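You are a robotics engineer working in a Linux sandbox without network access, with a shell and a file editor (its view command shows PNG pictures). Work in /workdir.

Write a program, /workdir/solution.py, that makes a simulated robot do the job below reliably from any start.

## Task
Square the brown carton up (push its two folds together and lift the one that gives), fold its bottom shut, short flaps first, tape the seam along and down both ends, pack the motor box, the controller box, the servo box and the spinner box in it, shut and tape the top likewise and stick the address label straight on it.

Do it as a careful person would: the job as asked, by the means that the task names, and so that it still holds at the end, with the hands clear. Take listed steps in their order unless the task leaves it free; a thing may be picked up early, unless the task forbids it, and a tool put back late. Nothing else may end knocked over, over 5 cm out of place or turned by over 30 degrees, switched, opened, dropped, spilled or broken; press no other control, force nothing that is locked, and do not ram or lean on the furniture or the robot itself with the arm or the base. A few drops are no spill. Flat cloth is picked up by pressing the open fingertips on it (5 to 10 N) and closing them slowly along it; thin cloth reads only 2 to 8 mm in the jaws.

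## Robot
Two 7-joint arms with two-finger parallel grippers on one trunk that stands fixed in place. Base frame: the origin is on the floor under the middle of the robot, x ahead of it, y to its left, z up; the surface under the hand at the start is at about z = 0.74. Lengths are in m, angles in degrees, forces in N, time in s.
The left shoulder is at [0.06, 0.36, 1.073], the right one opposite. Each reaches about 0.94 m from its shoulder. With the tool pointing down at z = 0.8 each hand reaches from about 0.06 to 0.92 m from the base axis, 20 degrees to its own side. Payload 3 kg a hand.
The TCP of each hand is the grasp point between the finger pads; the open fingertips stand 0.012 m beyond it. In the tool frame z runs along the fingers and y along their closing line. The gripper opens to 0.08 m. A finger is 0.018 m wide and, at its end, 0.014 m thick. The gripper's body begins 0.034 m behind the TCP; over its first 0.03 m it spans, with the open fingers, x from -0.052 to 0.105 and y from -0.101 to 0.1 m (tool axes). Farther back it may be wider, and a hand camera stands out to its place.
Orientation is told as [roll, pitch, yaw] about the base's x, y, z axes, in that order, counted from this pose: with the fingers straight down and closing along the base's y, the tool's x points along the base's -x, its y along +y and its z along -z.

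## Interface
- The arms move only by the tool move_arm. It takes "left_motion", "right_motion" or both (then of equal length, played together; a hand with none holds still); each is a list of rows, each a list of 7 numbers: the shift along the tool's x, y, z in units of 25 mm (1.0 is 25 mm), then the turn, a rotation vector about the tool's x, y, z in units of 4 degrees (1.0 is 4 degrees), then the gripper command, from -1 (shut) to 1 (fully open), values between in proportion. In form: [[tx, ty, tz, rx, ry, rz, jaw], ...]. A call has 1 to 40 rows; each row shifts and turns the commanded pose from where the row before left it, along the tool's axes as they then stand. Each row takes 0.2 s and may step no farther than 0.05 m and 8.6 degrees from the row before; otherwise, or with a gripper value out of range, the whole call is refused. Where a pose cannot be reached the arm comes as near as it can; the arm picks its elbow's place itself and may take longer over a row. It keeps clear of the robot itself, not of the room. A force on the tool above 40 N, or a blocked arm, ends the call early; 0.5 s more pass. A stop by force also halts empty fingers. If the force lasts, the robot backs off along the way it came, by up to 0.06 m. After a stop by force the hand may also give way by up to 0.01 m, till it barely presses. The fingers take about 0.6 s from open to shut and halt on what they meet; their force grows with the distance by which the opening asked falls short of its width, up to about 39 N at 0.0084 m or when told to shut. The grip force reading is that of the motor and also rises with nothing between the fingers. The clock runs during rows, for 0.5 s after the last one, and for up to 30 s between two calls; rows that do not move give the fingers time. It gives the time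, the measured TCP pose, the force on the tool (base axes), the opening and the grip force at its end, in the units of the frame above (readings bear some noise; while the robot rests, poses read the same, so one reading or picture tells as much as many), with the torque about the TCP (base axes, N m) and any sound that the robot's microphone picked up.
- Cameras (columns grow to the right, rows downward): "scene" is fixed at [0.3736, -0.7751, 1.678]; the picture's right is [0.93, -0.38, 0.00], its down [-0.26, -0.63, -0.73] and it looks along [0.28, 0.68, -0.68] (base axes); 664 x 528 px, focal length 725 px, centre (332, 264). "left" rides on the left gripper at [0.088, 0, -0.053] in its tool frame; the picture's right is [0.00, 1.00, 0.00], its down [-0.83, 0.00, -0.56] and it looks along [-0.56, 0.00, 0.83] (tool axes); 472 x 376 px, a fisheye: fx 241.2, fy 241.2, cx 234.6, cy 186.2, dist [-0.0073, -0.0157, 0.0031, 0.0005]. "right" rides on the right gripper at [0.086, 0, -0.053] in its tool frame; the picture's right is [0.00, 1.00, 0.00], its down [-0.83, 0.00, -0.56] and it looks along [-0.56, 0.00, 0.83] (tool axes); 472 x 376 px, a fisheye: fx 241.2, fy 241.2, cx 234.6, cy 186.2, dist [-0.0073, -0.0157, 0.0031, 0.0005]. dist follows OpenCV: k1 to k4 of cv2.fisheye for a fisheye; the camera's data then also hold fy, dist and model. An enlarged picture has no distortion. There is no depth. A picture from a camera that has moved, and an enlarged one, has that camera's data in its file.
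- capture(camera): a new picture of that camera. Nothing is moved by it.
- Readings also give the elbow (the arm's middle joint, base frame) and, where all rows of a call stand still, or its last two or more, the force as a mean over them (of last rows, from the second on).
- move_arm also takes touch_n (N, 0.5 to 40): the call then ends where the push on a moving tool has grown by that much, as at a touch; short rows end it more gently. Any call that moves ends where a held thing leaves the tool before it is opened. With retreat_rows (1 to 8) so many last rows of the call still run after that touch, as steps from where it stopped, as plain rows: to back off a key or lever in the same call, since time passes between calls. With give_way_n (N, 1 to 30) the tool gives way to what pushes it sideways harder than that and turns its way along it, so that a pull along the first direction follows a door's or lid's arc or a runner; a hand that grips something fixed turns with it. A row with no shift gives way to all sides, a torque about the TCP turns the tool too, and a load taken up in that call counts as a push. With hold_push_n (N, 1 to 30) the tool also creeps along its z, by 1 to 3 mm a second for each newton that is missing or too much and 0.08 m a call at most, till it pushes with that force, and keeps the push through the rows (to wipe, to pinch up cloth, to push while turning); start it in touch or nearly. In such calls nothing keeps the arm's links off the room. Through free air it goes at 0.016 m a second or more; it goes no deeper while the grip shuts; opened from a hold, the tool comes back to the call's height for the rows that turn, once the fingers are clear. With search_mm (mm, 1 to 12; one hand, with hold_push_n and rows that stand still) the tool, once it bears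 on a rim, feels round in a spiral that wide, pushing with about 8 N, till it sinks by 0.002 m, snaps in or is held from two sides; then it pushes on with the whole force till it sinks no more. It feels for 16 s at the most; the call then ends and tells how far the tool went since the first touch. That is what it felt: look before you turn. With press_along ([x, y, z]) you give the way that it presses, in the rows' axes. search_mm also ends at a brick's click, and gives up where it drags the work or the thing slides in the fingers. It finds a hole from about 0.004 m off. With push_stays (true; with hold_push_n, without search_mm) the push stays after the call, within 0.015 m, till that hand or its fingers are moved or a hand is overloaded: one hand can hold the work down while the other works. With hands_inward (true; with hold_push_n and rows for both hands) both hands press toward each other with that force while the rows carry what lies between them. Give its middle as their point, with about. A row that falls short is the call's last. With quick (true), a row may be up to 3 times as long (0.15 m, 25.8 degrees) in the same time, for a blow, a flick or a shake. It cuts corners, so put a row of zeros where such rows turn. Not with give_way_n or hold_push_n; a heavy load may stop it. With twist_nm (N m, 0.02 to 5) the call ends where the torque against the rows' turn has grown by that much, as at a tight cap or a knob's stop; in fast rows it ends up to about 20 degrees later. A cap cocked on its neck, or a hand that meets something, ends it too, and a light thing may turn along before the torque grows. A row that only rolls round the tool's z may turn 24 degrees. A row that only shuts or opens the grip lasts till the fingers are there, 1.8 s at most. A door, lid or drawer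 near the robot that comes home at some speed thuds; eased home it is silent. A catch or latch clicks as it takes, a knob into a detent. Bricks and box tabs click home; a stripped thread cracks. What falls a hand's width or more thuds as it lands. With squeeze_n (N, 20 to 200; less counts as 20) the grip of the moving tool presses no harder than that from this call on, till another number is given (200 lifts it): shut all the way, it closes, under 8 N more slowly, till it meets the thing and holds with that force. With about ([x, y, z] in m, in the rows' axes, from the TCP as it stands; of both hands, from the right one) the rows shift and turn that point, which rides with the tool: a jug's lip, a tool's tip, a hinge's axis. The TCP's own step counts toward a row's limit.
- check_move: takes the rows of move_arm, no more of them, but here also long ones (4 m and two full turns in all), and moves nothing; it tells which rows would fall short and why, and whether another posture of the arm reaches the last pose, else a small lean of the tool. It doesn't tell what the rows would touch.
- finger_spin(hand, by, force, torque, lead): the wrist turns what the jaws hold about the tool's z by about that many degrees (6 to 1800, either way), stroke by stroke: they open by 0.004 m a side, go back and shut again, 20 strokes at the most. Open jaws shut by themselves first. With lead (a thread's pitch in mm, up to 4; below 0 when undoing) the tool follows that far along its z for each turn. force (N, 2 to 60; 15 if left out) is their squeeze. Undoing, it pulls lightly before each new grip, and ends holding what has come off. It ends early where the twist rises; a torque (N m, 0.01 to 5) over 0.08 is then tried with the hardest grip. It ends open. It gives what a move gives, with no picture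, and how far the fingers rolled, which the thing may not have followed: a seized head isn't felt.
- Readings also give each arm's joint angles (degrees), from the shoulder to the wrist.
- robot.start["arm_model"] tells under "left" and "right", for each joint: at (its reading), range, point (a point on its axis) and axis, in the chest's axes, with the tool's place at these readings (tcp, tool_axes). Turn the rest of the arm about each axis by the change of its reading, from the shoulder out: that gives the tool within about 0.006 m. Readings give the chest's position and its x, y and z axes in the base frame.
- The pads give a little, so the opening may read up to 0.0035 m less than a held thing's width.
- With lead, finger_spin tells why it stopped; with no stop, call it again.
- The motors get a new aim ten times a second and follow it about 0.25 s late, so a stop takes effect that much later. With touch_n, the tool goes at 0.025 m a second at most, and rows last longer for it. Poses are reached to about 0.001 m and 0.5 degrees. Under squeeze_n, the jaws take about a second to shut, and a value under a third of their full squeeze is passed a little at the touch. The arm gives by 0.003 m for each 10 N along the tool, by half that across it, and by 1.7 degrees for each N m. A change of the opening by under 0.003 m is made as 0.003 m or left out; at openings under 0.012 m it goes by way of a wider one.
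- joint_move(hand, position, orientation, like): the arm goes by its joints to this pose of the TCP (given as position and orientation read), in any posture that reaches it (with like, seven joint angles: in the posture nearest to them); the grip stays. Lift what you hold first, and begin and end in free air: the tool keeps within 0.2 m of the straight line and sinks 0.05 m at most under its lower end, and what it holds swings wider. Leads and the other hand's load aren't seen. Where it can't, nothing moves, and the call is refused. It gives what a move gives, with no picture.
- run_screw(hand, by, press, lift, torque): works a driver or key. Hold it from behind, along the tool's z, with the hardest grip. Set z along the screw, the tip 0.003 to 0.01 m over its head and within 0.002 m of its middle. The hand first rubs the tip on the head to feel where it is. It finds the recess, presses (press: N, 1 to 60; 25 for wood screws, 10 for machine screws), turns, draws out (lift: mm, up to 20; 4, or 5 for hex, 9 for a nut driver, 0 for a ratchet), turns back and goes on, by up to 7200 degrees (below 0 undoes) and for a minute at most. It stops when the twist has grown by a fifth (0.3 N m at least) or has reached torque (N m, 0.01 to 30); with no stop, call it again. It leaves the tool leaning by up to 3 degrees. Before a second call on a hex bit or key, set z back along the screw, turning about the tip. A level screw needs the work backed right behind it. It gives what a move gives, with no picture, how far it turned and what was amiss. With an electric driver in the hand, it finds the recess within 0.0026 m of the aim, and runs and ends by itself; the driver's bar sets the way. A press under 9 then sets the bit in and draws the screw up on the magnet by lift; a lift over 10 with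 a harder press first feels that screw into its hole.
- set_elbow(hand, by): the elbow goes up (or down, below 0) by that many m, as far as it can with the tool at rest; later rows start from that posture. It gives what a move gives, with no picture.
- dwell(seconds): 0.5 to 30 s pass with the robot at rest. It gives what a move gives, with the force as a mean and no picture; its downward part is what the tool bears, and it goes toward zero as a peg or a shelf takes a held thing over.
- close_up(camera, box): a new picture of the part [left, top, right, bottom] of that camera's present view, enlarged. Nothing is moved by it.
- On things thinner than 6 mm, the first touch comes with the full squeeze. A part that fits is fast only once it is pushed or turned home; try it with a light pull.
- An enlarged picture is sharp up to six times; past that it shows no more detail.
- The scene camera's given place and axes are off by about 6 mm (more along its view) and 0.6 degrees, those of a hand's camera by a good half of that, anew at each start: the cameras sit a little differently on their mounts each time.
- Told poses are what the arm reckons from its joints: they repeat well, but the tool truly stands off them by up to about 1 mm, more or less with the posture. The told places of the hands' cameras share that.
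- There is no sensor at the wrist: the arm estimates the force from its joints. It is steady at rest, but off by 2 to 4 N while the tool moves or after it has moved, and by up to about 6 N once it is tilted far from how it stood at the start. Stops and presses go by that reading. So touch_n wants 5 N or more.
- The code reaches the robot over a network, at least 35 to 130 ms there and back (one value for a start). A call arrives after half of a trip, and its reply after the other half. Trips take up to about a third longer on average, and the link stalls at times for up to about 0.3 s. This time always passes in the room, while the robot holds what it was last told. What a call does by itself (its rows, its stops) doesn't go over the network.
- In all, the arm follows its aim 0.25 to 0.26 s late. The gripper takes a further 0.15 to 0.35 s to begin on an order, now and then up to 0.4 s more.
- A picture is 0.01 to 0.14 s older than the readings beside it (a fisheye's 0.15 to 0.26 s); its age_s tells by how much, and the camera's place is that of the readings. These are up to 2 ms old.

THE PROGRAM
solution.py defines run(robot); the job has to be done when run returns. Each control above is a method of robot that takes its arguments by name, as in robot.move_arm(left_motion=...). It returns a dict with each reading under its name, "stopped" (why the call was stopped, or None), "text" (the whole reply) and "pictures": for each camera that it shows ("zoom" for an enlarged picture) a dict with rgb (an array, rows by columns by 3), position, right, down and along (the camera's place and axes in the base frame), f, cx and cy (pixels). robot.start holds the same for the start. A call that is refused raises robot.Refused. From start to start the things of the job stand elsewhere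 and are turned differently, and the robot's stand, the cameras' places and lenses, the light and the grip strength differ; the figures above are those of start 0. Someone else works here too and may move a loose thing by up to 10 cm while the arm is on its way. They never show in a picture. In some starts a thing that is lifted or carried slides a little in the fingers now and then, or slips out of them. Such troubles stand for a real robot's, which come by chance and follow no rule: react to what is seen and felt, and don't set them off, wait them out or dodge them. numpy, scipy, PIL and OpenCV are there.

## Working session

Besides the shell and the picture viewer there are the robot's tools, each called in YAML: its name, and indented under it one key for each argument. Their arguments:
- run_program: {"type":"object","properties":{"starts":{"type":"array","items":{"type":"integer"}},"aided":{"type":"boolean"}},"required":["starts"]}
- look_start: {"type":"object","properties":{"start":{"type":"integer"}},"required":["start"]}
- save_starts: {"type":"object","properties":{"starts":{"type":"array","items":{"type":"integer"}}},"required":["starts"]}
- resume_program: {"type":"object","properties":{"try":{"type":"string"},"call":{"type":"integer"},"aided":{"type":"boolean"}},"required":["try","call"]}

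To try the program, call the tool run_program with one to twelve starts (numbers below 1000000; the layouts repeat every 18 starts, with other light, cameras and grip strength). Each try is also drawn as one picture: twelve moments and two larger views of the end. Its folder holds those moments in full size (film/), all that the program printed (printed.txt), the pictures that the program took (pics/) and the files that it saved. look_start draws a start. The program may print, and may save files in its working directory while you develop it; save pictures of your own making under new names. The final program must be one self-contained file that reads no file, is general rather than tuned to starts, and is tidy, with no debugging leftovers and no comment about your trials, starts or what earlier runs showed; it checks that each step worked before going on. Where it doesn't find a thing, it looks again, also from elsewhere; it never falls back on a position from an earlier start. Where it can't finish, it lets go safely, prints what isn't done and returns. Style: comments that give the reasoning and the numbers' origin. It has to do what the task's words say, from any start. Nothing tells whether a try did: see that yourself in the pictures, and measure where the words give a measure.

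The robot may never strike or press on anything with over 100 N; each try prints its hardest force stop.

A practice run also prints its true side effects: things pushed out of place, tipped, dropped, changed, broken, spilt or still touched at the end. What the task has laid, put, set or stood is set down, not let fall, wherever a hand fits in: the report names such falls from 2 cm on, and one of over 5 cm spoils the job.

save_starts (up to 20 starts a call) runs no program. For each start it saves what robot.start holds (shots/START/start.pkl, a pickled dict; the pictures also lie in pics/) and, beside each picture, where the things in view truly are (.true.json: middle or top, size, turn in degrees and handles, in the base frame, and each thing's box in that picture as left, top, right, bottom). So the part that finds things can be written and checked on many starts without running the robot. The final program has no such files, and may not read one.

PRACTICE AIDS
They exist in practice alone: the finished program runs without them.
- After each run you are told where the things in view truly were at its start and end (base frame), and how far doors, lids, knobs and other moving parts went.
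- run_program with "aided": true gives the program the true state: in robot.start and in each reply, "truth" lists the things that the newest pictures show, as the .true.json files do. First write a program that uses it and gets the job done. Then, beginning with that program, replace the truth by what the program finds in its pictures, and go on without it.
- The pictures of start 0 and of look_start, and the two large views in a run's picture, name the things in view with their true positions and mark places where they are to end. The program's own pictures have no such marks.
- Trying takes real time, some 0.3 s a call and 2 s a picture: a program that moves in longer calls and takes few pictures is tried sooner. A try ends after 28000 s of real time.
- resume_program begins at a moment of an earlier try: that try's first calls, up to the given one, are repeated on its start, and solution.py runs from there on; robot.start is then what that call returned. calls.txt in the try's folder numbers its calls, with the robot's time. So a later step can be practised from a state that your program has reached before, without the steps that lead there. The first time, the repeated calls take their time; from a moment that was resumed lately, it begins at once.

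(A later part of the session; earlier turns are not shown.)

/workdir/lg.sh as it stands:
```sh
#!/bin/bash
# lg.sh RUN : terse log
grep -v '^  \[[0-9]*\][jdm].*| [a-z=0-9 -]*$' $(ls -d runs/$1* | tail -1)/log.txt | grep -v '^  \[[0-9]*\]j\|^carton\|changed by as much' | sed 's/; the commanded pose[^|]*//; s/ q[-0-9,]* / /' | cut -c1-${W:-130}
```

```bash
cd /workdir && sed -n 145,200p src/4_eyes.py && sed -n 475,495p src/4_eyes.py && sed -n 539,585p src/4_eyes.py && sed -n 117,193p src/2_arms.py
```

```text
def top_face(carton):
    """The carton's top or its opening, a little short of the edges."""
    return placed(quads([[(x * (HALF_LONG - 0.004), y * (HALF_WIDE - 0.002), top_of(carton))
                          for x, y in CORNERS]]), carton.place)


def shows_inside(picture, carton, colour):
    """Whether 8 square cm or more of a colour show through the carton's opening."""
    distance = picture.position[2] - TABLE
    pixels = np.count_nonzero(picture.draw(top_face(carton)) & picture.mask(colour, distance))
    print('inside', colour, round(pixels * (distance / picture.f) ** 2 * 1e4, 1))  # DEV
    return pixels * (distance / picture.f) ** 2 > 8e-4


def on_flap(picture, carton, name):
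    """The block of a box that lies on a spread long flap, or None."""
    for flap in placed(carton_faces(carton), carton.place)[[7, 10]]:
        body = upright_block(0, 0, 0, BOXES[name].size, flap[:, 2].mean())
        match, _, place = search([picture], BOXES[name].colour, [cuboid(body)], (flap.mean(0), 0.12))
        if match > 0.6 and picture.cover(placed(cuboid(body), place), picture.draw(flap[None])) > 0.3:
            return moved_block(body, place)
    return None


def shows_tape(picture, carton, x, down):
    """Whether both halves of the seam differ in colour from the card beside them at this point.

    Card differs from card by about 0.01 in these terms, and tape by 0.04 even under glare."""
    def colour(y):
        patch = vec(*product([-0.003, 0, 0.003], np.linspace(y - 0.005, y + 0.005, 7)))
        along, across = patch.T
        points = np.column_stack([x + across * sin(carton.shear) + (0 if down else along), across,
                                  top_of(carton) - down + (along if down else 0 * along)])
        uv = picture.project(placed(points, carton.place))
        hue, saturation = sample(picture.hue, uv), sample(picture.saturation, uv)
        return vec(np.mean(saturation * cos(hue)), np.mean(saturation * sin(hue)))
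    return all(np.linalg.norm(colour(side * 0.009) - colour(side * 0.045)) > 0.022 for side in (1, -1))


def label_axes(pose, side):
    """At the fingertips that hold the label: x along it, z out of its printed face."""
    return Pose(pose.p + TIP * pose.R[:, 2], pose.R @ vec([0, side, 0], [0, 0, side], [1, 0, 0]))


def fit_label(picture, carton, shape, guess, spread):
    """Fit the label as a pale patch before the carton's top; None if it is not there."""
    top = picture.draw(top_face(carton))
    brown = np.median(picture.saturation[top & picture.seen])
    pale = picture.mask(top & picture.seen & (picture.saturation < brown / 2), 0.24)
    found = fit(guess, spread, [(picture, pale, shape)])
    print('fit_label', found, picture.cover(shape(found), pale), picture.agreement(shape(found), pale))  # DEV
    seen = picture.cover(shape(found), pale) > 0.85 and picture.agreement(shape(found), pale) > 0.6
    return found if seen else None


    def unmoved(self, hand, faces, colour, tolerance):
        """Whether a last glance, from where the hand waits, still shows a shape in its place."""
        middle = faces.mean((0, 1))
        # Measured anew in the very place that a glance doubted, it was the glance that erred.
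        if np.linalg.norm(middle - self.doubted) < tolerance:
            return True
        picture = self.glance(hand)
        mask = picture.mask(colour, np.linalg.norm(middle - picture.position))

        def shape(x):
            return placed(faces - middle * vec(1, 1, 0), (*middle[:2] + x[:2], x[2]))
        found = shape(fit([0, 0, 0], (0.01, 0.01, 3), [(picture, mask, shape)]))
        drawn = picture.draw(found) & picture.seen
        if (np.count_nonzero(drawn & mask) > 0.7 * np.count_nonzero(drawn)
                and np.linalg.norm(found - faces, axis=-1).mean() < tolerance):
            return True
        self.doubted = middle
        return False

    # ---- the opened carton ----

    def seam_shows(self, carton):
        """Whether the latest pictures of the carton show tape along most of its top."""
        return np.mean([shows_tape(picture, carton, x, 0) for picture in self.views
                        for x in np.linspace(-0.09, 0.09, 7)]) > 0.7

    def untaped(self, carton):
        """Look at the shut carton from beyond each end. Returns the parts that show no tape."""
        bare = []
        for hand, end, name in (('right', 1, 'far'), ('left', -1, 'near')):
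            edge = placed(vec(end * (HALF_LONG - 0.03), 0, top_of(carton)), carton.place)
            out = end * turn(Z, carton.place[2]) @ X
            self.aim(hand, edge, [turn(Z, -aside) @ out * far + high * Z
                                  for aside in (0, 25, 45) for far, high in ((0.16, 0.2), (0.12, 0.22))])
            picture = self.zoom(hand, edge, 0.12)
            if not all(shows_tape(picture, carton, end * OUTER_LONG, down) for down in (0.016, 0.029)):
                bare.append(f'the {name} end')
            # Glare on the top may hide the tape in one view, so there any view counts.
            if not all(any(shows_tape(view, carton, end * x, 0) for view in (picture, *self.views))
                       for x in np.linspace(0, 0.096, 5)):
                bare.append(f"the seam's {name} half")
        return bare

    # ---- the label, off its feeder ----

    def label_in_hand(self, carton, side):
        """How the label, which the left hand holds above the carton, has slid in the fingers.

        Returns its shift and turn (x, y, yaw) in its own axes, or None if it is not there."""
        axes = label_axes(self.arms.pose('left'), side)

        def shape(x):
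            # It droops by x[3], some 5 degrees.
            return axes.p + placed(LABEL + vec(LABEL_HELD, 0, -LABEL_Z), x) @ (axes.R @ turn(Y, x[3])).T
        guess = vec(0, 0, 0, 5)
        middle, ahead = shape(guess).mean((0, 1)), turn(Z, carton.place[2]) @ X
        self.aim('right', middle, [turn(Z, -aside) @ ahead * far + high * Z
                                   for aside in (25, 0, 45) for far, high in ((0.14, 0.22), (0.12, 0.25))])
        found = fit_label(self.zoom('right', middle, 0.08), carton, shape, guess, (0.01, 0.01, 10, 3))
        return None if found is None else found[:3]

    def label_on(self, carton, expected):
        """The label's place on the carton's top, in the carton's axes; None if it is not there."""
        def shape(x):
            return placed(placed(LABEL + (top_of(carton) - LABEL_Z) * Z, x), carton.place)
        picture = self.look('left', shape(expected).mean((0, 1)), 0.11, 0.24)
        return fit_label(picture, carton, shape, expected, (0.02, 0.02, 10))

    def call(self, control, **arguments):
        reply = getattr(self.robot, control)(**arguments)
        if 'left_position' in reply:
            self.reading = reply
        return reply

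    def wait(self, seconds):
        self.call('dwell', seconds=seconds)

    def settle(self, hand):
        """After a stop the robot's commanded pose is wherever the hand has come to be."""
        self.aim[hand] = self.pose(hand)._replace(jaw=self.aim[hand].jaw)

    # ---- straight motion ----

    def move(self, ways, step=0.04, swing=8, **options):
        """Take hands through their lists of poses, in step with each other.

        step and swing bound a row of 0.2 s. Returns whether the touch asked for in the
        options ended the motion; any other stop raises Trouble."""
        rows = {hand: [self.aim[hand]] for hand in ways}
        for goals in zip(*ways.values()):
            count = max(steps_between(rows[hand][-1], goal, step, swing)
                        for hand, goal in zip(ways, goals))
            for hand, goal in zip(ways, goals):
                rows[hand] += between(rows[hand][-1], goal, count)
        for first in range(0, len(rows[hand]) - 1, 40):
            motions = {}
            for hand, poses in rows.items():
                part = poses[first:first + 41]
                motions[hand + '_motion'] = [
                    [*map(float, a.R.T @ (b.p - a.p) / 0.025),
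                     *map(float, turn_between(a.R, b.R) / 4),
                     float(np.clip(2 * b.jaw / OPEN - 1, -1, 1))] for a, b in zip(part, part[1:])]
            try:
                reply = self.call('move_arm', **motions, **options)
            except self.robot.Refused as refusal:
                raise Trouble(f'a motion was refused: {refusal}') from None
            why = reply['stopped'] or ('out of reach' in reply['text'] and 'out of reach')
            for hand, poses in rows.items():
                self.aim[hand] = poses[first:first + 41][-1]
                if why or 'hold_push_n' in options:
                    self.settle(hand)
            if why and 'touch_n' in options and 'changed by' in why:
                return True
            if why:
                raise Trouble(why)
        return False

    def go(self, hand, *poses, **options):
        return self.move({hand: poses}, **options)

    def nudge(self, hand, by, **options):
        return self.go(hand, shifted(self.aim[hand], by), **options)

    def jaws(self, hand, opening, **options):
        self.go(hand, self.aim[hand]._replace(jaw=opening), **options)

    def press(self, hand, way, force, reach):
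        """Creep from free air along a unit vector, reach m at most, till the push is force.

        Single readings at rest are steadier than the robot's own touch stop, and gentler."""
        start, free = self.aim[hand].p, self.force(hand)
        while (missing := force - (free - self.force(hand)) @ way) > 1.5:
            if (self.aim[hand].p - start) @ way > reach:
                raise Trouble(f'the {hand} hand feels nothing where it should press')
            self.nudge(hand, way * min(missing / STIFFNESS, 0.003))

    def rub(self, hand, by, step, way, force, free):
        """Shift a hand while the robot keeps it pressed along a unit vector.

        The robot goes by its own reading, so the error that it had in free air is added."""
        self.nudge(hand, by, step=step, hold_push_n=float(max(force - free @ way, 1)),
                   press_along=(way @ self.aim[hand].R).tolist())

    # ---- what a posture would touch ----
```

```bash
cd /workdir && awk '/^== 6/,/^== 7/' runs/096_start43/log.txt | sed -n 1,45p | cut -c1-170; echo; awk '/^== 6/,/^== 7/' runs/096_start44/log.txt | sed -n 8,32p | cut -c1-150; sed -n 1,90p src/dev.py
```

```text
== 6 tape the bottom (after call 260, t=415.4, real 237)
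  [261]j R 669,-234,1102 F0,1,3 w70 q1,9,8,104,14,64,-28  | 
  [262]j R 763,-409,997 F-2,3,1 w70 q-3,41,-0,66,-1,84,-3  | 
  [263]d  | 
spot gun 0.97 [ 0.784 -0.387  3.805] err 0.4,2.6,0.8
  [265]j R 762,-406,919 F-1,1,0 w70 q-6,35,2,91,2,51,-9  | 
  [266]j R 713,-416,866 F0,1,1 w70 q-6,29,2,116,6,19,-14  | 
  [267]m R 714,-416,866 F0,1,1 w50  | 
  [268]m R 714,-417,806 F-1,0,0 w50  | 
  [269]d  | 
  [271]m R 714,-417,766 F-2,-0,5 w50  | 
  [272]m R 714,-417,766 F0,-2,3 w22  | 
  [273]m R 714,-416,986 F-1,-1,-2 w22  |  gun@r(-35,17,7)
  [274]j L 528,76,1090 F1,2,0 w70 q30,-10,1,133,-2,37,5  | 
  [275]j L 536,-3,1049 F0,2,0 w70 q30,2,9,126,-26,34,55  | 
  [276]j R 780,-168,1023 F-1,-0,-1 w22 q-10,32,25,92,24,43,37  | 
  [277]j R 789,-16,1194 F0,2,-1 w22 q-16,46,51,70,43,53,87  | 
  [278]m L 535,-3,1050 F1,1,-1 w80 R 789,-16,1194 F1,2,-0 w22  | 
  [279]m L 536,-3,991 F0,2,-1 w80  | 
  [280]m L 535,-4,943 F2,1,3 w45  | kb=76 fb=76
  [281]d  | 
  [282]m L 535,-4,930 F2,2,9 w44  | kb=89 fb=89
  [283]m R 784,-15,1050 F2,2,6 w22  | kb=90 gun(789,-19,889,y175,t90)
[284]m R 750,-13,1087 F2,1,-3 w22  | fb=90 JUMP gun(775,-19,929,y-7,t90)
[285]m R 782,-15,1111 F4,-0,-0 w22  |  JUMP gun(791,-20,951,y180,t90)
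  [286]m R 782,-16,1109 F3,0,-1 w22  |  gun(791,-20,948,y179,t90)
  [287]m R 782,-15,1106 F4,1,-1 w22  |  gun(791,-20,945,y179,t90)
  [288]m R 781,-16,1103 F5,1,1 w22  |  gun(791,-20,942,y177,t90)
  [289]m R 782,-15,1100 F4,1,1 w22  |  gun(791,-20,939,y180,t90)
  [290]m R 782,-16,1097 F4,1,0 w22  |  gun(791,-20,936,y177,t90)
  [291]m R 782,-15,1094 F3,0,0 w22  |  gun(791,-20,933,y-179,t90)
  [292]m R 782,-16,1091 F3,0,1 w22  |  gun(791,-20,930,y179,t90)
  [293]m R 782,-16,1088 F4,0,1 w22  | 
  [294]m R 782,-15,1086 F3,-0,-0 w22  |  gun(790,-20,925,y179,t90)
  [295]m R 782,-16,1083 F3,-0,-1 w22  |  gun(790,-20,922,y178,t90)
  [296]m R 782,-15,1079 F3,-0,-2 w22  |  gun(790,-20,918,y179,t90)
Trouble: the right hand feels nothing where it should press.
  [297]d  | 
[298]m R 782,-15,1210 F2,0,-0 w22  |  JUMP gun(791,-20,1049,y-179,t90)
  [299]m L 535,-3,981 F0,2,-1 w45  | kb=54 fb=54 lw=87
[300]j R 791,-103,1051 F-1,2,-1 w22 q-10,38,31,82,32,49,63  |  JUMP gun(870,-132,911,y-23,t77)
[301]j R 772,-255,956 F0,-0,0 w22 q-8,31,16,99,19,36,24  |  JUMP gun(906,-282,868,y-16,t46)
[302]j R 714,-417,916 F-1,-1,1 w22 q-6,24,0,116,5,25,-13  |  JUMP gun(856,-392,839,y3,t31)
  [303]m R 713,-416,915 F-0,-0,-0 w22  | 
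[304]m R 715,-415,791 F-1,0,0 w22  |  JUMP gun(875,-392,781,y2,t5)

  [257]m R 562,-327,866 F-0,1,-0 w50  | 
  [258]m R 562,-326,806 F-1,-1,2 w50  | 
  [259]d  | 
  [261]m R 562,-326,766 F-3,-2,4 w50  | 
  [262]m R 561,-326,766 F-1,-1,3 w22  | 
  [263]m R 562,-326,986 F-1,-1,-2 w22  |  gun@r(-37,17,8)
  [264]j L 509,106,1101 F-0,1,1 w70 q28,-16,1,138,5,39,-10  | 
  [265]j L 520,59,1077 F-1,1,1 w70 q32,-8,2,133,-11,37,24  | 
  [266]j L 522,2,1049 F0,-1,2 w70 q33,0,7,128,-28,35,59  | 
  [267]j R 708,-200,1101 F-2,-2,-4 w22 q-57,35,75,106,-1,45,62  | 
  [268]j R 776,0,1194 F-3,-5,-3 w22 q-15,45,51,70,43,54,86  | 
  [269]m L 522,4,1050 F-1,-2,0 w80 R 776,1,1195 F-2,-3,-4 w22  | 
  [270]m L 522,4,991 F0,-0,1 w80  | 
  [271]m L 522,3,943 F-0,-1,8 w44  | kb=76 fb=75 C=592,-75,864,y-1,t90
  [272]d  | 
  [273]m L 522,2,929 F0,0,10 w44  | kb=90 fb=90
  [274]m R 770,2,1049 F-2,-2,-3 w22  | 
[275]m R 738,1,1088 F4,-2,-4 w22  heard: rip, rip | ft=1 C=590,-74,864,y-1,t90
  [276]m R 767,2,1112 F-3,-2,-4 w22  | C=591,-74,864,y-1,t90
  [277]m R 767,2,1109 F-2,-2,-3 w22  | 
  [278]m R 767,2,1106 F-4,-2,-2 w22  | 
  [279]m R 767,2,1103 F-4,-1,-3 w22  | 
  [280]m R 767,2,1100 F-2,-3,-5 w22  | 
  [281]m R 767,2,1098 F-4,-1,-4 w22  | 
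[282]m R 768,2,1096 F-4,-2,3 w22  heard: rip | kb=91

# ---------------- development hooks (not part of the final file) ----------------
import pickle, base64, time as _time, traceback
np.set_printoptions(precision=4,suppress=True,linewidth=200)
_log=open('log.txt','w')
def print(*a): _log.write(' '.join(str(x) for x in a)+'\n'); _log.flush()
class DEV: n=0; truth={}; known={}; verbose=False; old={}; shots=[]; tag=''; base=0
def _angtxt():
    d={''.join(w[0] for w in n[13:].replace('back','kack').split()[:2]):round(t['now']) for n,t in sorted(DEV.truth.items()) if 'now' in t}
    d.update({'C':f"{','.join(str(round(x*1000)) for x in t['centre'])},y{t['yaw']:.0f},t{t['tilt']}" for n,t in DEV.truth.items() if n=='brown carton'})
    old=DEV.old; DEV.old={**old,**d}
    return ' '.join(f'{k}={v}' for k,v in d.items() if old.get(k,0)!=v and k not in('kw','rw'))
DEV.was={}; DEV.inhand={}
def _moves(s):
    out=''
    for n,t in DEV.truth.items():
        if not('box' in n or n in('red tape gun','address label','label feeder')) or 'centre' not in t: continue
        c=vec(*t['centre']); k=n.split()[-1 if 'box' not in n else 0]
        h=next((h for h in SIDE if s.aim[h].jaw==0 and s.width(h)>0.01 and np.linalg.norm(s.pose(h).p-c)<(0.09 if k=='gun' else 0.05)),None)
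        if h:
            P=s.pose(h); r=(c-P.p)@P.R*1000
            if k not in DEV.inhand or np.linalg.norm(r-DEV.inhand[k])>1.8: out+=f" {k}@{h[0]}({r[0]:.0f},{r[1]:.0f},{r[2]:.0f})"; DEV.inhand[k]=r
            DEV.was[k]=None; continue
        DEV.inhand.pop(k,None); w=DEV.was.get(k,(c,t.get('yaw',0)))
        if w is None or np.linalg.norm(w[0]-c)>0.0025 or abs(wrap(w[1]-t.get('yaw',0)))>3:
            near=min(np.linalg.norm(s.pose(h).p-c) for h in SIDE)
            out+=f" {'JUMP ' if w is not None and near>0.09 and np.linalg.norm(w[0]-c)>0.012 else ''}{k}({c[0]*1000:.0f},{c[1]*1000:.0f},{c[2]*1000:.0f},y{t.get('yaw',0):.0f},t{t.get('tilt')})"; DEV.was[k]=(c,t.get('yaw',0))
        else: DEV.was[k]=w
    return out
_call=Arms.call
def _logged(s,control,**a):
    DEV.n+=1
    try: r=_call(s,control,**a)
    except Exception as e:
        print(f'[{DEV.n}] {control} REFUSED',str(e)[:300]); raise
    if 'truth' in r: DEV.truth={t['name']:t for t in r['truth']}; DEV.known.update(DEV.truth)
    if control in('capture','close_up'):
        for d in r['pictures'].values():
            h=a['camera']; d=dict(d); d['rgb']=cv2.imencode('.png',d['rgb'])[1]
            with open('shots.pkl','ab') as f: pickle.dump(dict(n=DEV.n,tag=DEV.tag,hand=h,data=d,pose=tuple(s.pose(h)) if h in SIDE else None,truth=dict(DEV.truth)),f)
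        return r
    f=lambda v,d=0:','.join(f'{x:.{d}f}' for x in v)
    hs=[h for h in SIDE if h+'_motion' in a or a.get('hand')==h]
    extra=[l[:200] for l in r['text'].split('\n') if not l.startswith(('time_s','left_','right_','chest','left joints allow','right joints allow','hardest press','stops so far','stopped in'))]
    t=f"[{DEV.n}]{control[0]}"+''.join(f" {h[0].upper()} {f(s.pose(h).p*1000)} F{f(s.force(h))} w{s.width(h)*1000:.0f}"+(f" q{f(s.joints(h))}" if control=='joint_move' or r['stopped'] else '') for h in hs)
    mv=_moves(s)
    print(('' if extra or r['stopped'] or 'JUMP' in mv else '  ')+t,('STOP '+r['stopped'][:200]) if r['stopped'] else '',*extra,'|',_angtxt()+mv)
    return r
Arms.call=_logged
def dev_start(robot):
    DEV.truth={t['name']:t for t in robot.start.get('truth',[])}; DEV.known.update(DEV.truth)
TRUE={'flat':'brown carton','gun':'red tape gun','label':'address label'}
def true_place(n):
    t=DEV.known.get(TRUE.get(n,n))
    if not t: return None
    y=t['yaw']+(90 if n=='label' else 0); c=vec(*t['centre'])+turn(Z,y)@{'flat':vec(0.075,0,0),'gun':vec(0.035,0.007,0)}.get(n,vec(0,0,0))
    return vec(c[0],c[1],y)
_spot=Eyes.spot
def _spot2(s,n,pics,*a):
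    m,x=_spot(s,n,pics,*a); t=true_place(n)
    print(f'spot {n} {m:.2f}','' if x is None else x.round(3),'' if x is None or t is None else f"err {(x[0]-t[0])*1000:.1f},{(x[1]-t[1])*1000:.1f},{wrap(x[2]-t[2],90 if 'box' in n else 360):.1f}")
    return m,x
Eyes.spot=_spot2

def _true_carton():
    k=DEV.known; g=lambda n:k.get('brown carton '+n,{}).get('now',np.nan)
    f,b=k.get('brown carton'),k.get('brown carton back wall')
    if not f or not b: return None
    return (vec(*f['centre'])+vec(*b['centre']))/2,f['yaw'],g('left wall'),[round(g(f'{w} {e} flap')) for e in('bottom','top') for w in('right','left','back','front') if not np.isnan(g(f'{w} {e} flap'))]
_measure=Eyes.measure
def _measure2(s,*a,**k):
    m,c=_measure(s,*a,**k); t=_true_carton()
    print(f'carton {m:.2f}',c.place.round(3),f'sh{c.shear:.0f}',np.round(c.short),np.round(c.long),'' if t is None else f"err {(c.place[0]-t[0][0])*1000:.1f},{(c.place[1]-t[0][1])*1000:.1f},{wrap(c.place[2]-t[1],180):.1f} true lw{t[2]:.0f} {t[3]}")
    return m,c
Eyes.measure=_measure2
_unm=Eyes.unmoved
def _unm2(s,*a):
    r=_unm(s,*a)
    if not r: print('MOVED?',a[0],a[2])
    return r
Eyes.unmoved=_unm2
_lab=Eyes.label_on
def _lab2(s,c,e):
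    r=_lab(s,c,e); t=DEV.known.get('address label'); print('label_on',r,t and (t['centre'],t['yaw'],t.get('tilt')))
    return r
Eyes.label_on=_lab2
_unt=Eyes.untaped
def _unt2(s,c):
    r=_unt(s,c); print('untaped',r); return r
Eyes.untaped=_unt2
```

```bash
cd /workdir && W=150 ./lg.sh 096_start43 | awk '/^== 16/,/^== 99/' | cut -c1-150 | head -90
```

```text
== 16 tape the top (after call 931, t=1484.3, real 796)
spot gun 0.96 [ 0.961 -0.376  7.505] err -0.9,1.2,0.5
MOVED? right red
Trouble: the gun has been moved.
spot gun 0.96 [ 0.961 -0.376  7.383] err -0.6,1.2,0.4
  [967]m R 892,-410,986 F0,0,-1 w22  |  gun@r(-37,18,8)
  [976]m L 528,-4,869 F-1,2,6 w64  | kt=73 ft=72 C=605,-81,790,y179,t90
[979]m R 779,-4,1020 F2,0,8 w23 STOP stopped in row 9 (right hand): the force on the tool passed its limit at 59 N (the readings are from after the st
Trouble: stopped in row 9 (right hand): the force on the tool passed its limit at 59 N (the readings are from after the stop)
[981]m R 779,-5,1148 F2,0,0 w22  heard: snap | ft=89
[982]m L 528,-3,982 F0,1,-1 w45  | kt=35 ft=35 C=604,-81,790,y179,t90 JUMP gun(798,-7,1020,y-14,t90)
[983]j R 766,-86,1115 F0,2,-1 w22  | ft=32 C=535,-90,790,y164,t90 JUMP motor(563,13,763,y164,t180) JUMP controller(562,10,794,y-15,t0) JUMP servo(541,
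[984]j R 821,-187,1029 F-1,0,-4 w22  |  JUMP gun(880,-238,926,y-50,t67)
[985]j R 863,-299,958 F-0,2,-1 w22  |  JUMP gun(980,-342,928,y-27,t35)
[986]j R 884,-395,928 F-5,-0,4 w27 STOP stopped (right hand): the force on the tool passed its limit at 40 N (the readings are from after the stop)|  
Trouble: stopped (right hand): the force on the tool passed its limit at 40 N (the readings are from after the stop)
[988]m R 882,-396,1052 F1,0,-1 w22  |  JUMP gun(968,-376,961,y2,t45)
[989]j R 847,-325,915 F0,-2,1 w22  |  JUMP gun(931,-264,842,y27,t32)
[990]j R 891,-407,923 F-12,3,9 w31  |  JUMP gun(965,-333,858,y35,t41)
  [991]m R 893,-411,921 F-16,3,15 w34  |  gun(965,-336,858,y37,t41)
[992]m R 893,-414,922 F-11,2,9 w31 STOP stopped in row 2 (right hand): the force on the tool passed its limit at 51 N (the readings are from after the
Trouble: stopped in row 2 (right hand): the force on the tool passed its limit at 51 N (the readings are from after the stop)
[994]m R 896,-411,1044 F-1,0,-1 w22  |  JUMP gun(970,-382,950,y8,t47)
[995]j R 750,-604,1050 F-0,0,-1 w22  |  JUMP gun(833,-567,967,y13,t57)
[996]j R 881,-442,940 F0,1,-1 w22 STOP stopped (right hand): the force on the tool passed its limit at 40 N (the readings are from after the stop)|  J
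Trouble: stopped (right hand): the force on the tool passed its limit at 40 N (the readings are from after the stop)
[998]m R 880,-442,1071 F-0,0,-6 w22  |  JUMP gun(965,-415,989,y6,t40)
[999]j R 817,-744,971 F1,2,-4 w22  |  JUMP gun(895,-748,878,y-13,t48)
[1000]j R 878,-551,931 F-4,1,3 w22 STOP stopped (right hand): the force on the tool passed its limit at 40 N (the readings are from after the stop)|  
Trouble: stopped (right hand): the force on the tool passed its limit at 40 N (the readings are from after the stop)
FAILED Trouble('6 attempts have failed') 
[1002]m R 880,-556,1059 F-1,0,-4 w22  |  JUMP gun(966,-545,974,y-4,t40)
[1003]j R 839,-641,1054 F2,0,-2 w22  |  JUMP gun(924,-674,973,y-32,t40)
[1004]j R 890,-458,947 F-3,1,4 w22 STOP stopped (right hand): the force on the tool passed its limit at 40 N (the readings are from after the stop)|  
[1008]j R 715,-372,1098 F1,-0,-3 w22  |  JUMP gun(785,-353,1001,y1,t51)
[1009]j R 450,-330,1101 F1,2,-3 w22  |  JUMP gun(506,-313,995,y0,t58)
END 1010 1620.7 real 869
```

```bash
cd /workdir && sed -n 1,82p src/4_eyes.py && sed -n 201,268p src/4_eyes.py && sed -n 355,376p src/4_eyes.py && sed -n 420,430p src/4_eyes.py && sed -n 445,474p src/4_eyes.py
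```

```text
# ---- the things, measured on them ----

Box = namedtuple('Box', 'colour size')   # size: width, length, height
BOXES = {'motor box': Box('green', (0.052, 0.085, 0.038)),
         'controller box': Box('yellow', (0.045, 0.095, 0.024)),
         'servo box': Box('blue', (0.048, 0.062, 0.030)),
         'spinner box': Box('red', (0.044, 0.044, 0.040))}

# The carton: half its length and width between the middles of the walls, and its flaps.
HALF_LONG, HALF_WIDE, WALL, FLAP, BOARD = 0.112, 0.077, 0.097, 0.075, 0.0035
OUTER_LONG, OUTER_WIDE = HALF_LONG + BOARD / 2, HALF_WIDE + BOARD / 2
SLOT = 0.003           # a flap ends this far short of the corner
SHORT_DROP = 0.004     # the short flaps' creases lie this much nearer the middle than the long
RIM_ON_FLAPS = TABLE + FLAP + WALL   # height of the long creases while it stands on open flaps
RIM_ON_BOTTOM = TABLE + 0.098        # and once it stands on its shut bottom

# The flat carton about its middle, with x from the fold that stays down to the fold that
# lifts. Beneath lie a long and then a short wall, on top a short and then a long one.
FLAT_HALF = vec(0.1865, 0.124)
FLAT_SLOT = -0.035     # where the slots between the upper flaps show
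FLAT = np.concatenate([cuboid(Block(vec(x, 0, TABLE + z), np.eye(3), vec(*half))) for x, z, half in (
    (-0.075, 0.0018, (0.108, 0.124, 0.0018)), (0.075, 0.011, (0.108, 0.124, 0.0018)),
    (-0.11, 0.0035, (0.0765, 0.049, 0.0035)), (0.11, 0.009, (0.0765, 0.049, 0.0035)),
    (0, 0.006, (0.183, 0.1205, 0.002)))])

# The tape gun as it lies, about the middle of its roll, with x along the handle to the nose.
# It is held at the handle's front end, nearest its weight. Even there a weak grip lets the nose
# droop till the handle meets the hand's camera, so the hand leans that far from the start.
GUN_GRIP = Pose(vec(-0.072, -0.025, 0.766), turn(Y, -16.5) @ DOWN, 0.05)
GUN_ROLLER, ROLLER = vec(0.106, -0.06, 0.769), 0.012   # the roller's middle and its radius
GUN_PARTS = {'handle': Block(vec(-0.123, -0.025, 0.769), np.eye(3), vec(0.064, 0.0105, 0.015)),
             'roll': Block(vec(0, 0, 0.769), np.eye(3), vec(0.054, 0.054, 0.029)),
             'nose': Block(vec(0.075, -0.04, 0.769), turn(Z, -35), vec(0.05, 0.022, 0.029))}
GUN_RED = np.concatenate([cuboid(GUN_PARTS['handle']), disc(vec(0.001, 0.002, 0.797), 0.036)])
# Dropped, it may come to stand on its roller and the handle's end, or land on its other side,
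# where a plate hides all but a sliver of the red hub. Both are given about the handle's middle.
STANDING_GUN = {'handle': Block(vec(0, 0, TABLE + 0.018), turn(Y, -7), vec(0.064, 0.015, 0.0105)),
                'roll': Block(vec(0.119, 0, TABLE + 0.058), np.eye(3), vec(0.054, 0.029, 0.054)),
                'nose': Block(vec(0.2, 0, TABLE + 0.03), np.eye(3), vec(0.045, 0.029, 0.03))}
FLIPPED_GUN = {'handle': Block(vec(0, 0, 0.767), np.eye(3), vec(0.058, 0.0105, 0.015)),
               'roll': Block(vec(0.129, -0.025, 0.769), np.eye(3), vec(0.054, 0.054, 0.029)),
               'nose': Block(vec(0.204, 0.015, 0.769), turn(Z, 35), vec(0.05, 0.022, 0.029))}
FLIPPED_RED = np.concatenate([cuboid(FLIPPED_GUN['handle']),
                              np.minimum(disc(vec(0.129, -0.025, 0.79), 0.036), vec(1, -0.044, 1))])
# For each way that it may lie: its red parts, its blocks, and the point to aim a camera at.
Attitude = namedtuple('Attitude', 'red parts middle')
GUN = {'lying': Attitude(GUN_RED, GUN_PARTS, vec(-0.055, -0.02, 0.77)),
       'standing': Attitude(cuboid(STANDING_GUN['handle']), STANDING_GUN, vec(0.06, 0, 0.77)),
       'flipped': Attitude(FLIPPED_RED, FLIPPED_GUN, vec(0.06, -0.005, 0.77))}

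# The label about its middle, with x from its free edge back over the feeder.
LABEL_LENGTH, LABEL_Z = 0.09, TABLE + 0.075
LABEL = quads([[(x * 0.045, y * 0.03, LABEL_Z) for x, y in CORNERS]])
LABEL_HELD = 0.033   # once it is pinched, its middle lies this far beyond the fingertips
# Only the part that lies on the dark feeder stands out; the rest overhangs the grey table.
LABEL_BACK = LABEL * vec(0.6, 1, 1) + 0.018 * X
FEEDER = Block(vec(0.0445, 0, TABLE + 0.037), np.eye(3), vec(0.0535, 0.059, 0.037))

# The leaflet leans back 30 degrees. Its drawings and its blank places, as (from its left
# edge, up from its foot).
LEAFLET_WIDTH, LEAFLET_HEIGHT, LEAFLET_UP = 0.42, 0.305, vec(sin(30), 0, cos(30))
DRAWINGS = vec([0.058, 0.215], [0.159, 0.225], [0.26, 0.22], [0.36, 0.23], [0.058, 0.13],
               [0.159, 0.135], [0.26, 0.115], [0.109, 0.048], [0.31, 0.042])
BLANKS = vec([0.36, 0.135], [0.21, 0.045], [0.028, 0.045], [0.392, 0.045], [0.33, 0.287],
             [0.11, 0.287], [0.36, 0.11], [0.36, 0.16], [0.185, 0.045], [0.235, 0.045])

# Circles to search in: the whole table, and the left hand's part of it. That leaves out the
# gun, whose red hub looks much like the spinner box.
ANYWHERE, LEFT_PART = (vec(0.62, -0.05), 0.7), (vec(0.62, 0.3), 0.5)


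def moved_block(block, place):
    return Block(placed(block.centre, place), turn(Z, place[2]) @ block.R, block.half)


# The opened carton. Its seam runs along the x of place. rim is the height of the long creases,
# or None while it still lies on a long wall. shear leans the short walls away from square.
# short holds the angles of the upper flaps at +x and -x, long those at +y and -y: 0 is in
# line with the wall, 90 shut.
Carton = namedtuple('Carton', 'place rim shear short long')


class Eyes:
    """Aims the hand cameras, finds the things and enters them in the arms' room."""

    def __init__(self, arms):
        self.arms = arms
        self.mount = {hand: np.zeros(6) for hand in SIDE}
        self.white, self.first = {}, {}
        for hand in SIDE:
            data = arms.robot.start['pictures'][hand]
            self.white[hand] = table_colour(data['rgb'])
            self.first[hand] = self.picture(hand, data)
        self.views = []    # the latest two pictures of the opened carton
        self.places = {}   # name -> (x, y, yaw) as last seen
        self.sizes = {name: box.size for name, box in BOXES.items()}   # as each now lies
        self.match = 0.0                   # how well the latest close look matched its thing
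        self.gun = 'lying'                 # its attitude
        self.doubted = vec(0, 0, 0)        # the middle of what a glance last took for moved
        # Till they are seen, wall and loose things are taken at the worst they could be.
        arms.room['left wall'] = upright_block(0.6, 0.62, 0, (2, 0.2, 1.5))
        arms.room['unseen low'] = upright_block(0.65, 0, 0, (0.9, 1.4, 0.08))
        arms.room['unseen high'] = upright_block(1.05, 0, 0, (0.4, 1.4, 0.28))

    # ---- taking pictures ----

    def picture(self, hand, data):
        return Picture(data, self.arms.pose(hand), self.mount[hand], self.white[hand])

    def glance(self, hand):
        self.arms.wait(0.5)   # a picture is up to 0.26 s old, so the arm must have come to rest
        return self.picture(hand, self.arms.call('capture', camera=hand)['pictures'][hand])

    def zoom(self, hand, target, radius):
        """An enlarged picture of a ball round the target, from where the hand is."""
        self.arms.wait(0.5)
        tool, first = self.arms.pose(hand), self.first[hand]
        ball = target + radius * np.vstack([np.eye(3), -np.eye(3), [*product((-0.58, 0.58), repeat=3)]])
        uv = first.project(first.tool.p + (ball - tool.p) @ tool.R @ first.tool.R.T)
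        uv = uv.clip(0, vec(*first.shape[::-1]))
        box = [int(edge) for edge in (*uv.min(0), *uv.max(0))]
        if min(box[2] - box[0], box[3] - box[1]) < 16:
            return self.glance(hand)
        return self.picture(hand, self.arms.call('close_up', camera=hand, box=box)['pictures']['zoom'])

    def aim(self, hand, target, offsets, ups=(-X, Y, -Y, X)):
        """Put the camera at the first handy offset from the target, with one of ups upward.

        The target comes 14 degrees above the picture's middle, clear of the fingers."""
        options = []
        for offset, up in product(offsets, ups):
            axes = frame(-offset, np.cross(-up, -offset)) @ turn(X, -14)
            R = axes @ CAMERA_AXES.T
            pose = Pose(target + offset - R @ CAMERA_AT, R)
            if self.arms.gap(self.arms.swept(hand, [pose])) > 0.015:
                options.append(self.arms.choose(hand, [pose]))
                if options[-1][0] > 0.45:
                    break
        merit, q = highest([(-1, None), *options])
        if merit <= 0.1:
            raise Trouble(f'the {hand} camera cannot be brought to look at {target.round(2)}')
        self.arms.fly(hand, q)

    def look(self, hand, target, radius, distance, aside=0.0):
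        """An enlarged picture from above; slanted toward the shoulder if reach requires it."""
        home = unit((SHOULDERS[hand] - target) * vec(1, 1, 0))
        ways = [unit(cos(slant) * Z + sin(slant) * home + aside * np.cross(Z, home)) for slant in (8, 25, 40)]
        self.aim(hand, target, [distance * way for way in ways])
        return self.zoom(hand, target, radius)

        self.arms.room['far wall'] = upright_block(back + 0.1, 0, 0, (0.2, 2, 1.5))

    # ---- loose things ----

    def enter(self, name, place):
        """Note where a thing lies, and make it an obstacle there."""
        self.places[name] = vec(*place)
        if name == 'gun':
            parts = {'gun ' + part: block for part, block in GUN[self.gun].parts.items()}
        elif name == 'label':
            parts = {'feeder': FEEDER, 'label': upright_block(0, 0, 0, (0.09, 0.06, 0.002), LABEL_Z)}
        elif name == 'flat':
            self.forget('carton')
            parts = {'carton': upright_block(0, 0, 0, (*2 * FLAT_HALF, 0.013))}
        else:
            parts = {name: upright_block(0, 0, 0, self.sizes[name])}
        self.arms.room.update({key: moved_block(block, place) for key, block in parts.items()})

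    def forget(self, name):
        for key in [key for key in self.arms.room if key.startswith(name)]:
            del self.arms.room[key]

    def spot_gun(self, pictures, near):
        match, index, place = search(pictures, 'red', [attitude.red for attitude in GUN.values()], near)
        if match > 0.5:
            self.gun = list(GUN)[index]
        if match > 0.5 and self.gun == 'standing':
            # The handle looks alike from both ends; the roll of tape stands beyond its front.
            place = max((place, place + vec(0, 0, 180)), key=lambda way: sum(
                picture.cover(placed(cuboid(STANDING_GUN['roll']), way), picture.mask('card', 0.3))
                for picture in pictures))
        return match, place

    def spot(self, name, pictures, near=None):
        """How well the pictures show a thing, from 0 to 1, and its place."""
        if name in BOXES:
            return self.spot_box(name, pictures, near or LEFT_PART)
        finder = {'flat': self.spot_flat, 'label': self.spot_label, 'gun': self.spot_gun}[name]
        return finder(pictures, near or ANYWHERE)

    def locate(self, name, hand):
        """Measure a thing from close by. If it is not where it was, search the whole table."""
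        radius, distance = {'flat': (0.24, 0.36), 'gun': (0.18, 0.3),
                            'label': (0.11, 0.22)}.get(name, (0.09, 0.22))
        for shift in (0.0, 0.04, -0.04):
            if name in self.places:
                middle = vec(*self.places[name][:2], TABLE + 0.02)
                if name == 'gun':
                    middle = placed(GUN[self.gun].middle, self.places[name])
                if name == 'label':
                    middle = placed(vec(0.03, 0, LABEL_Z - 0.02), self.places[name])
                # Each try looks from another side, in case glare or a neighbour spoilt the last.
                picture = self.look(hand, middle, radius, distance, aside=14 * shift)
                self.match, place = self.spot(name, [picture], (middle, radius))
                # The flat carton may merge with the roll of tape or the leaflet's drawings.
                if self.match > (0.7 if name == 'flat' else 0.8):
                    self.enter(name, place)
                    return place
            match, place = self.spot(name, self.sweep(shift))
            if match > 0.5:
                self.enter(name, place)
        raise Trouble(f'the {name} is not to be found')
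```

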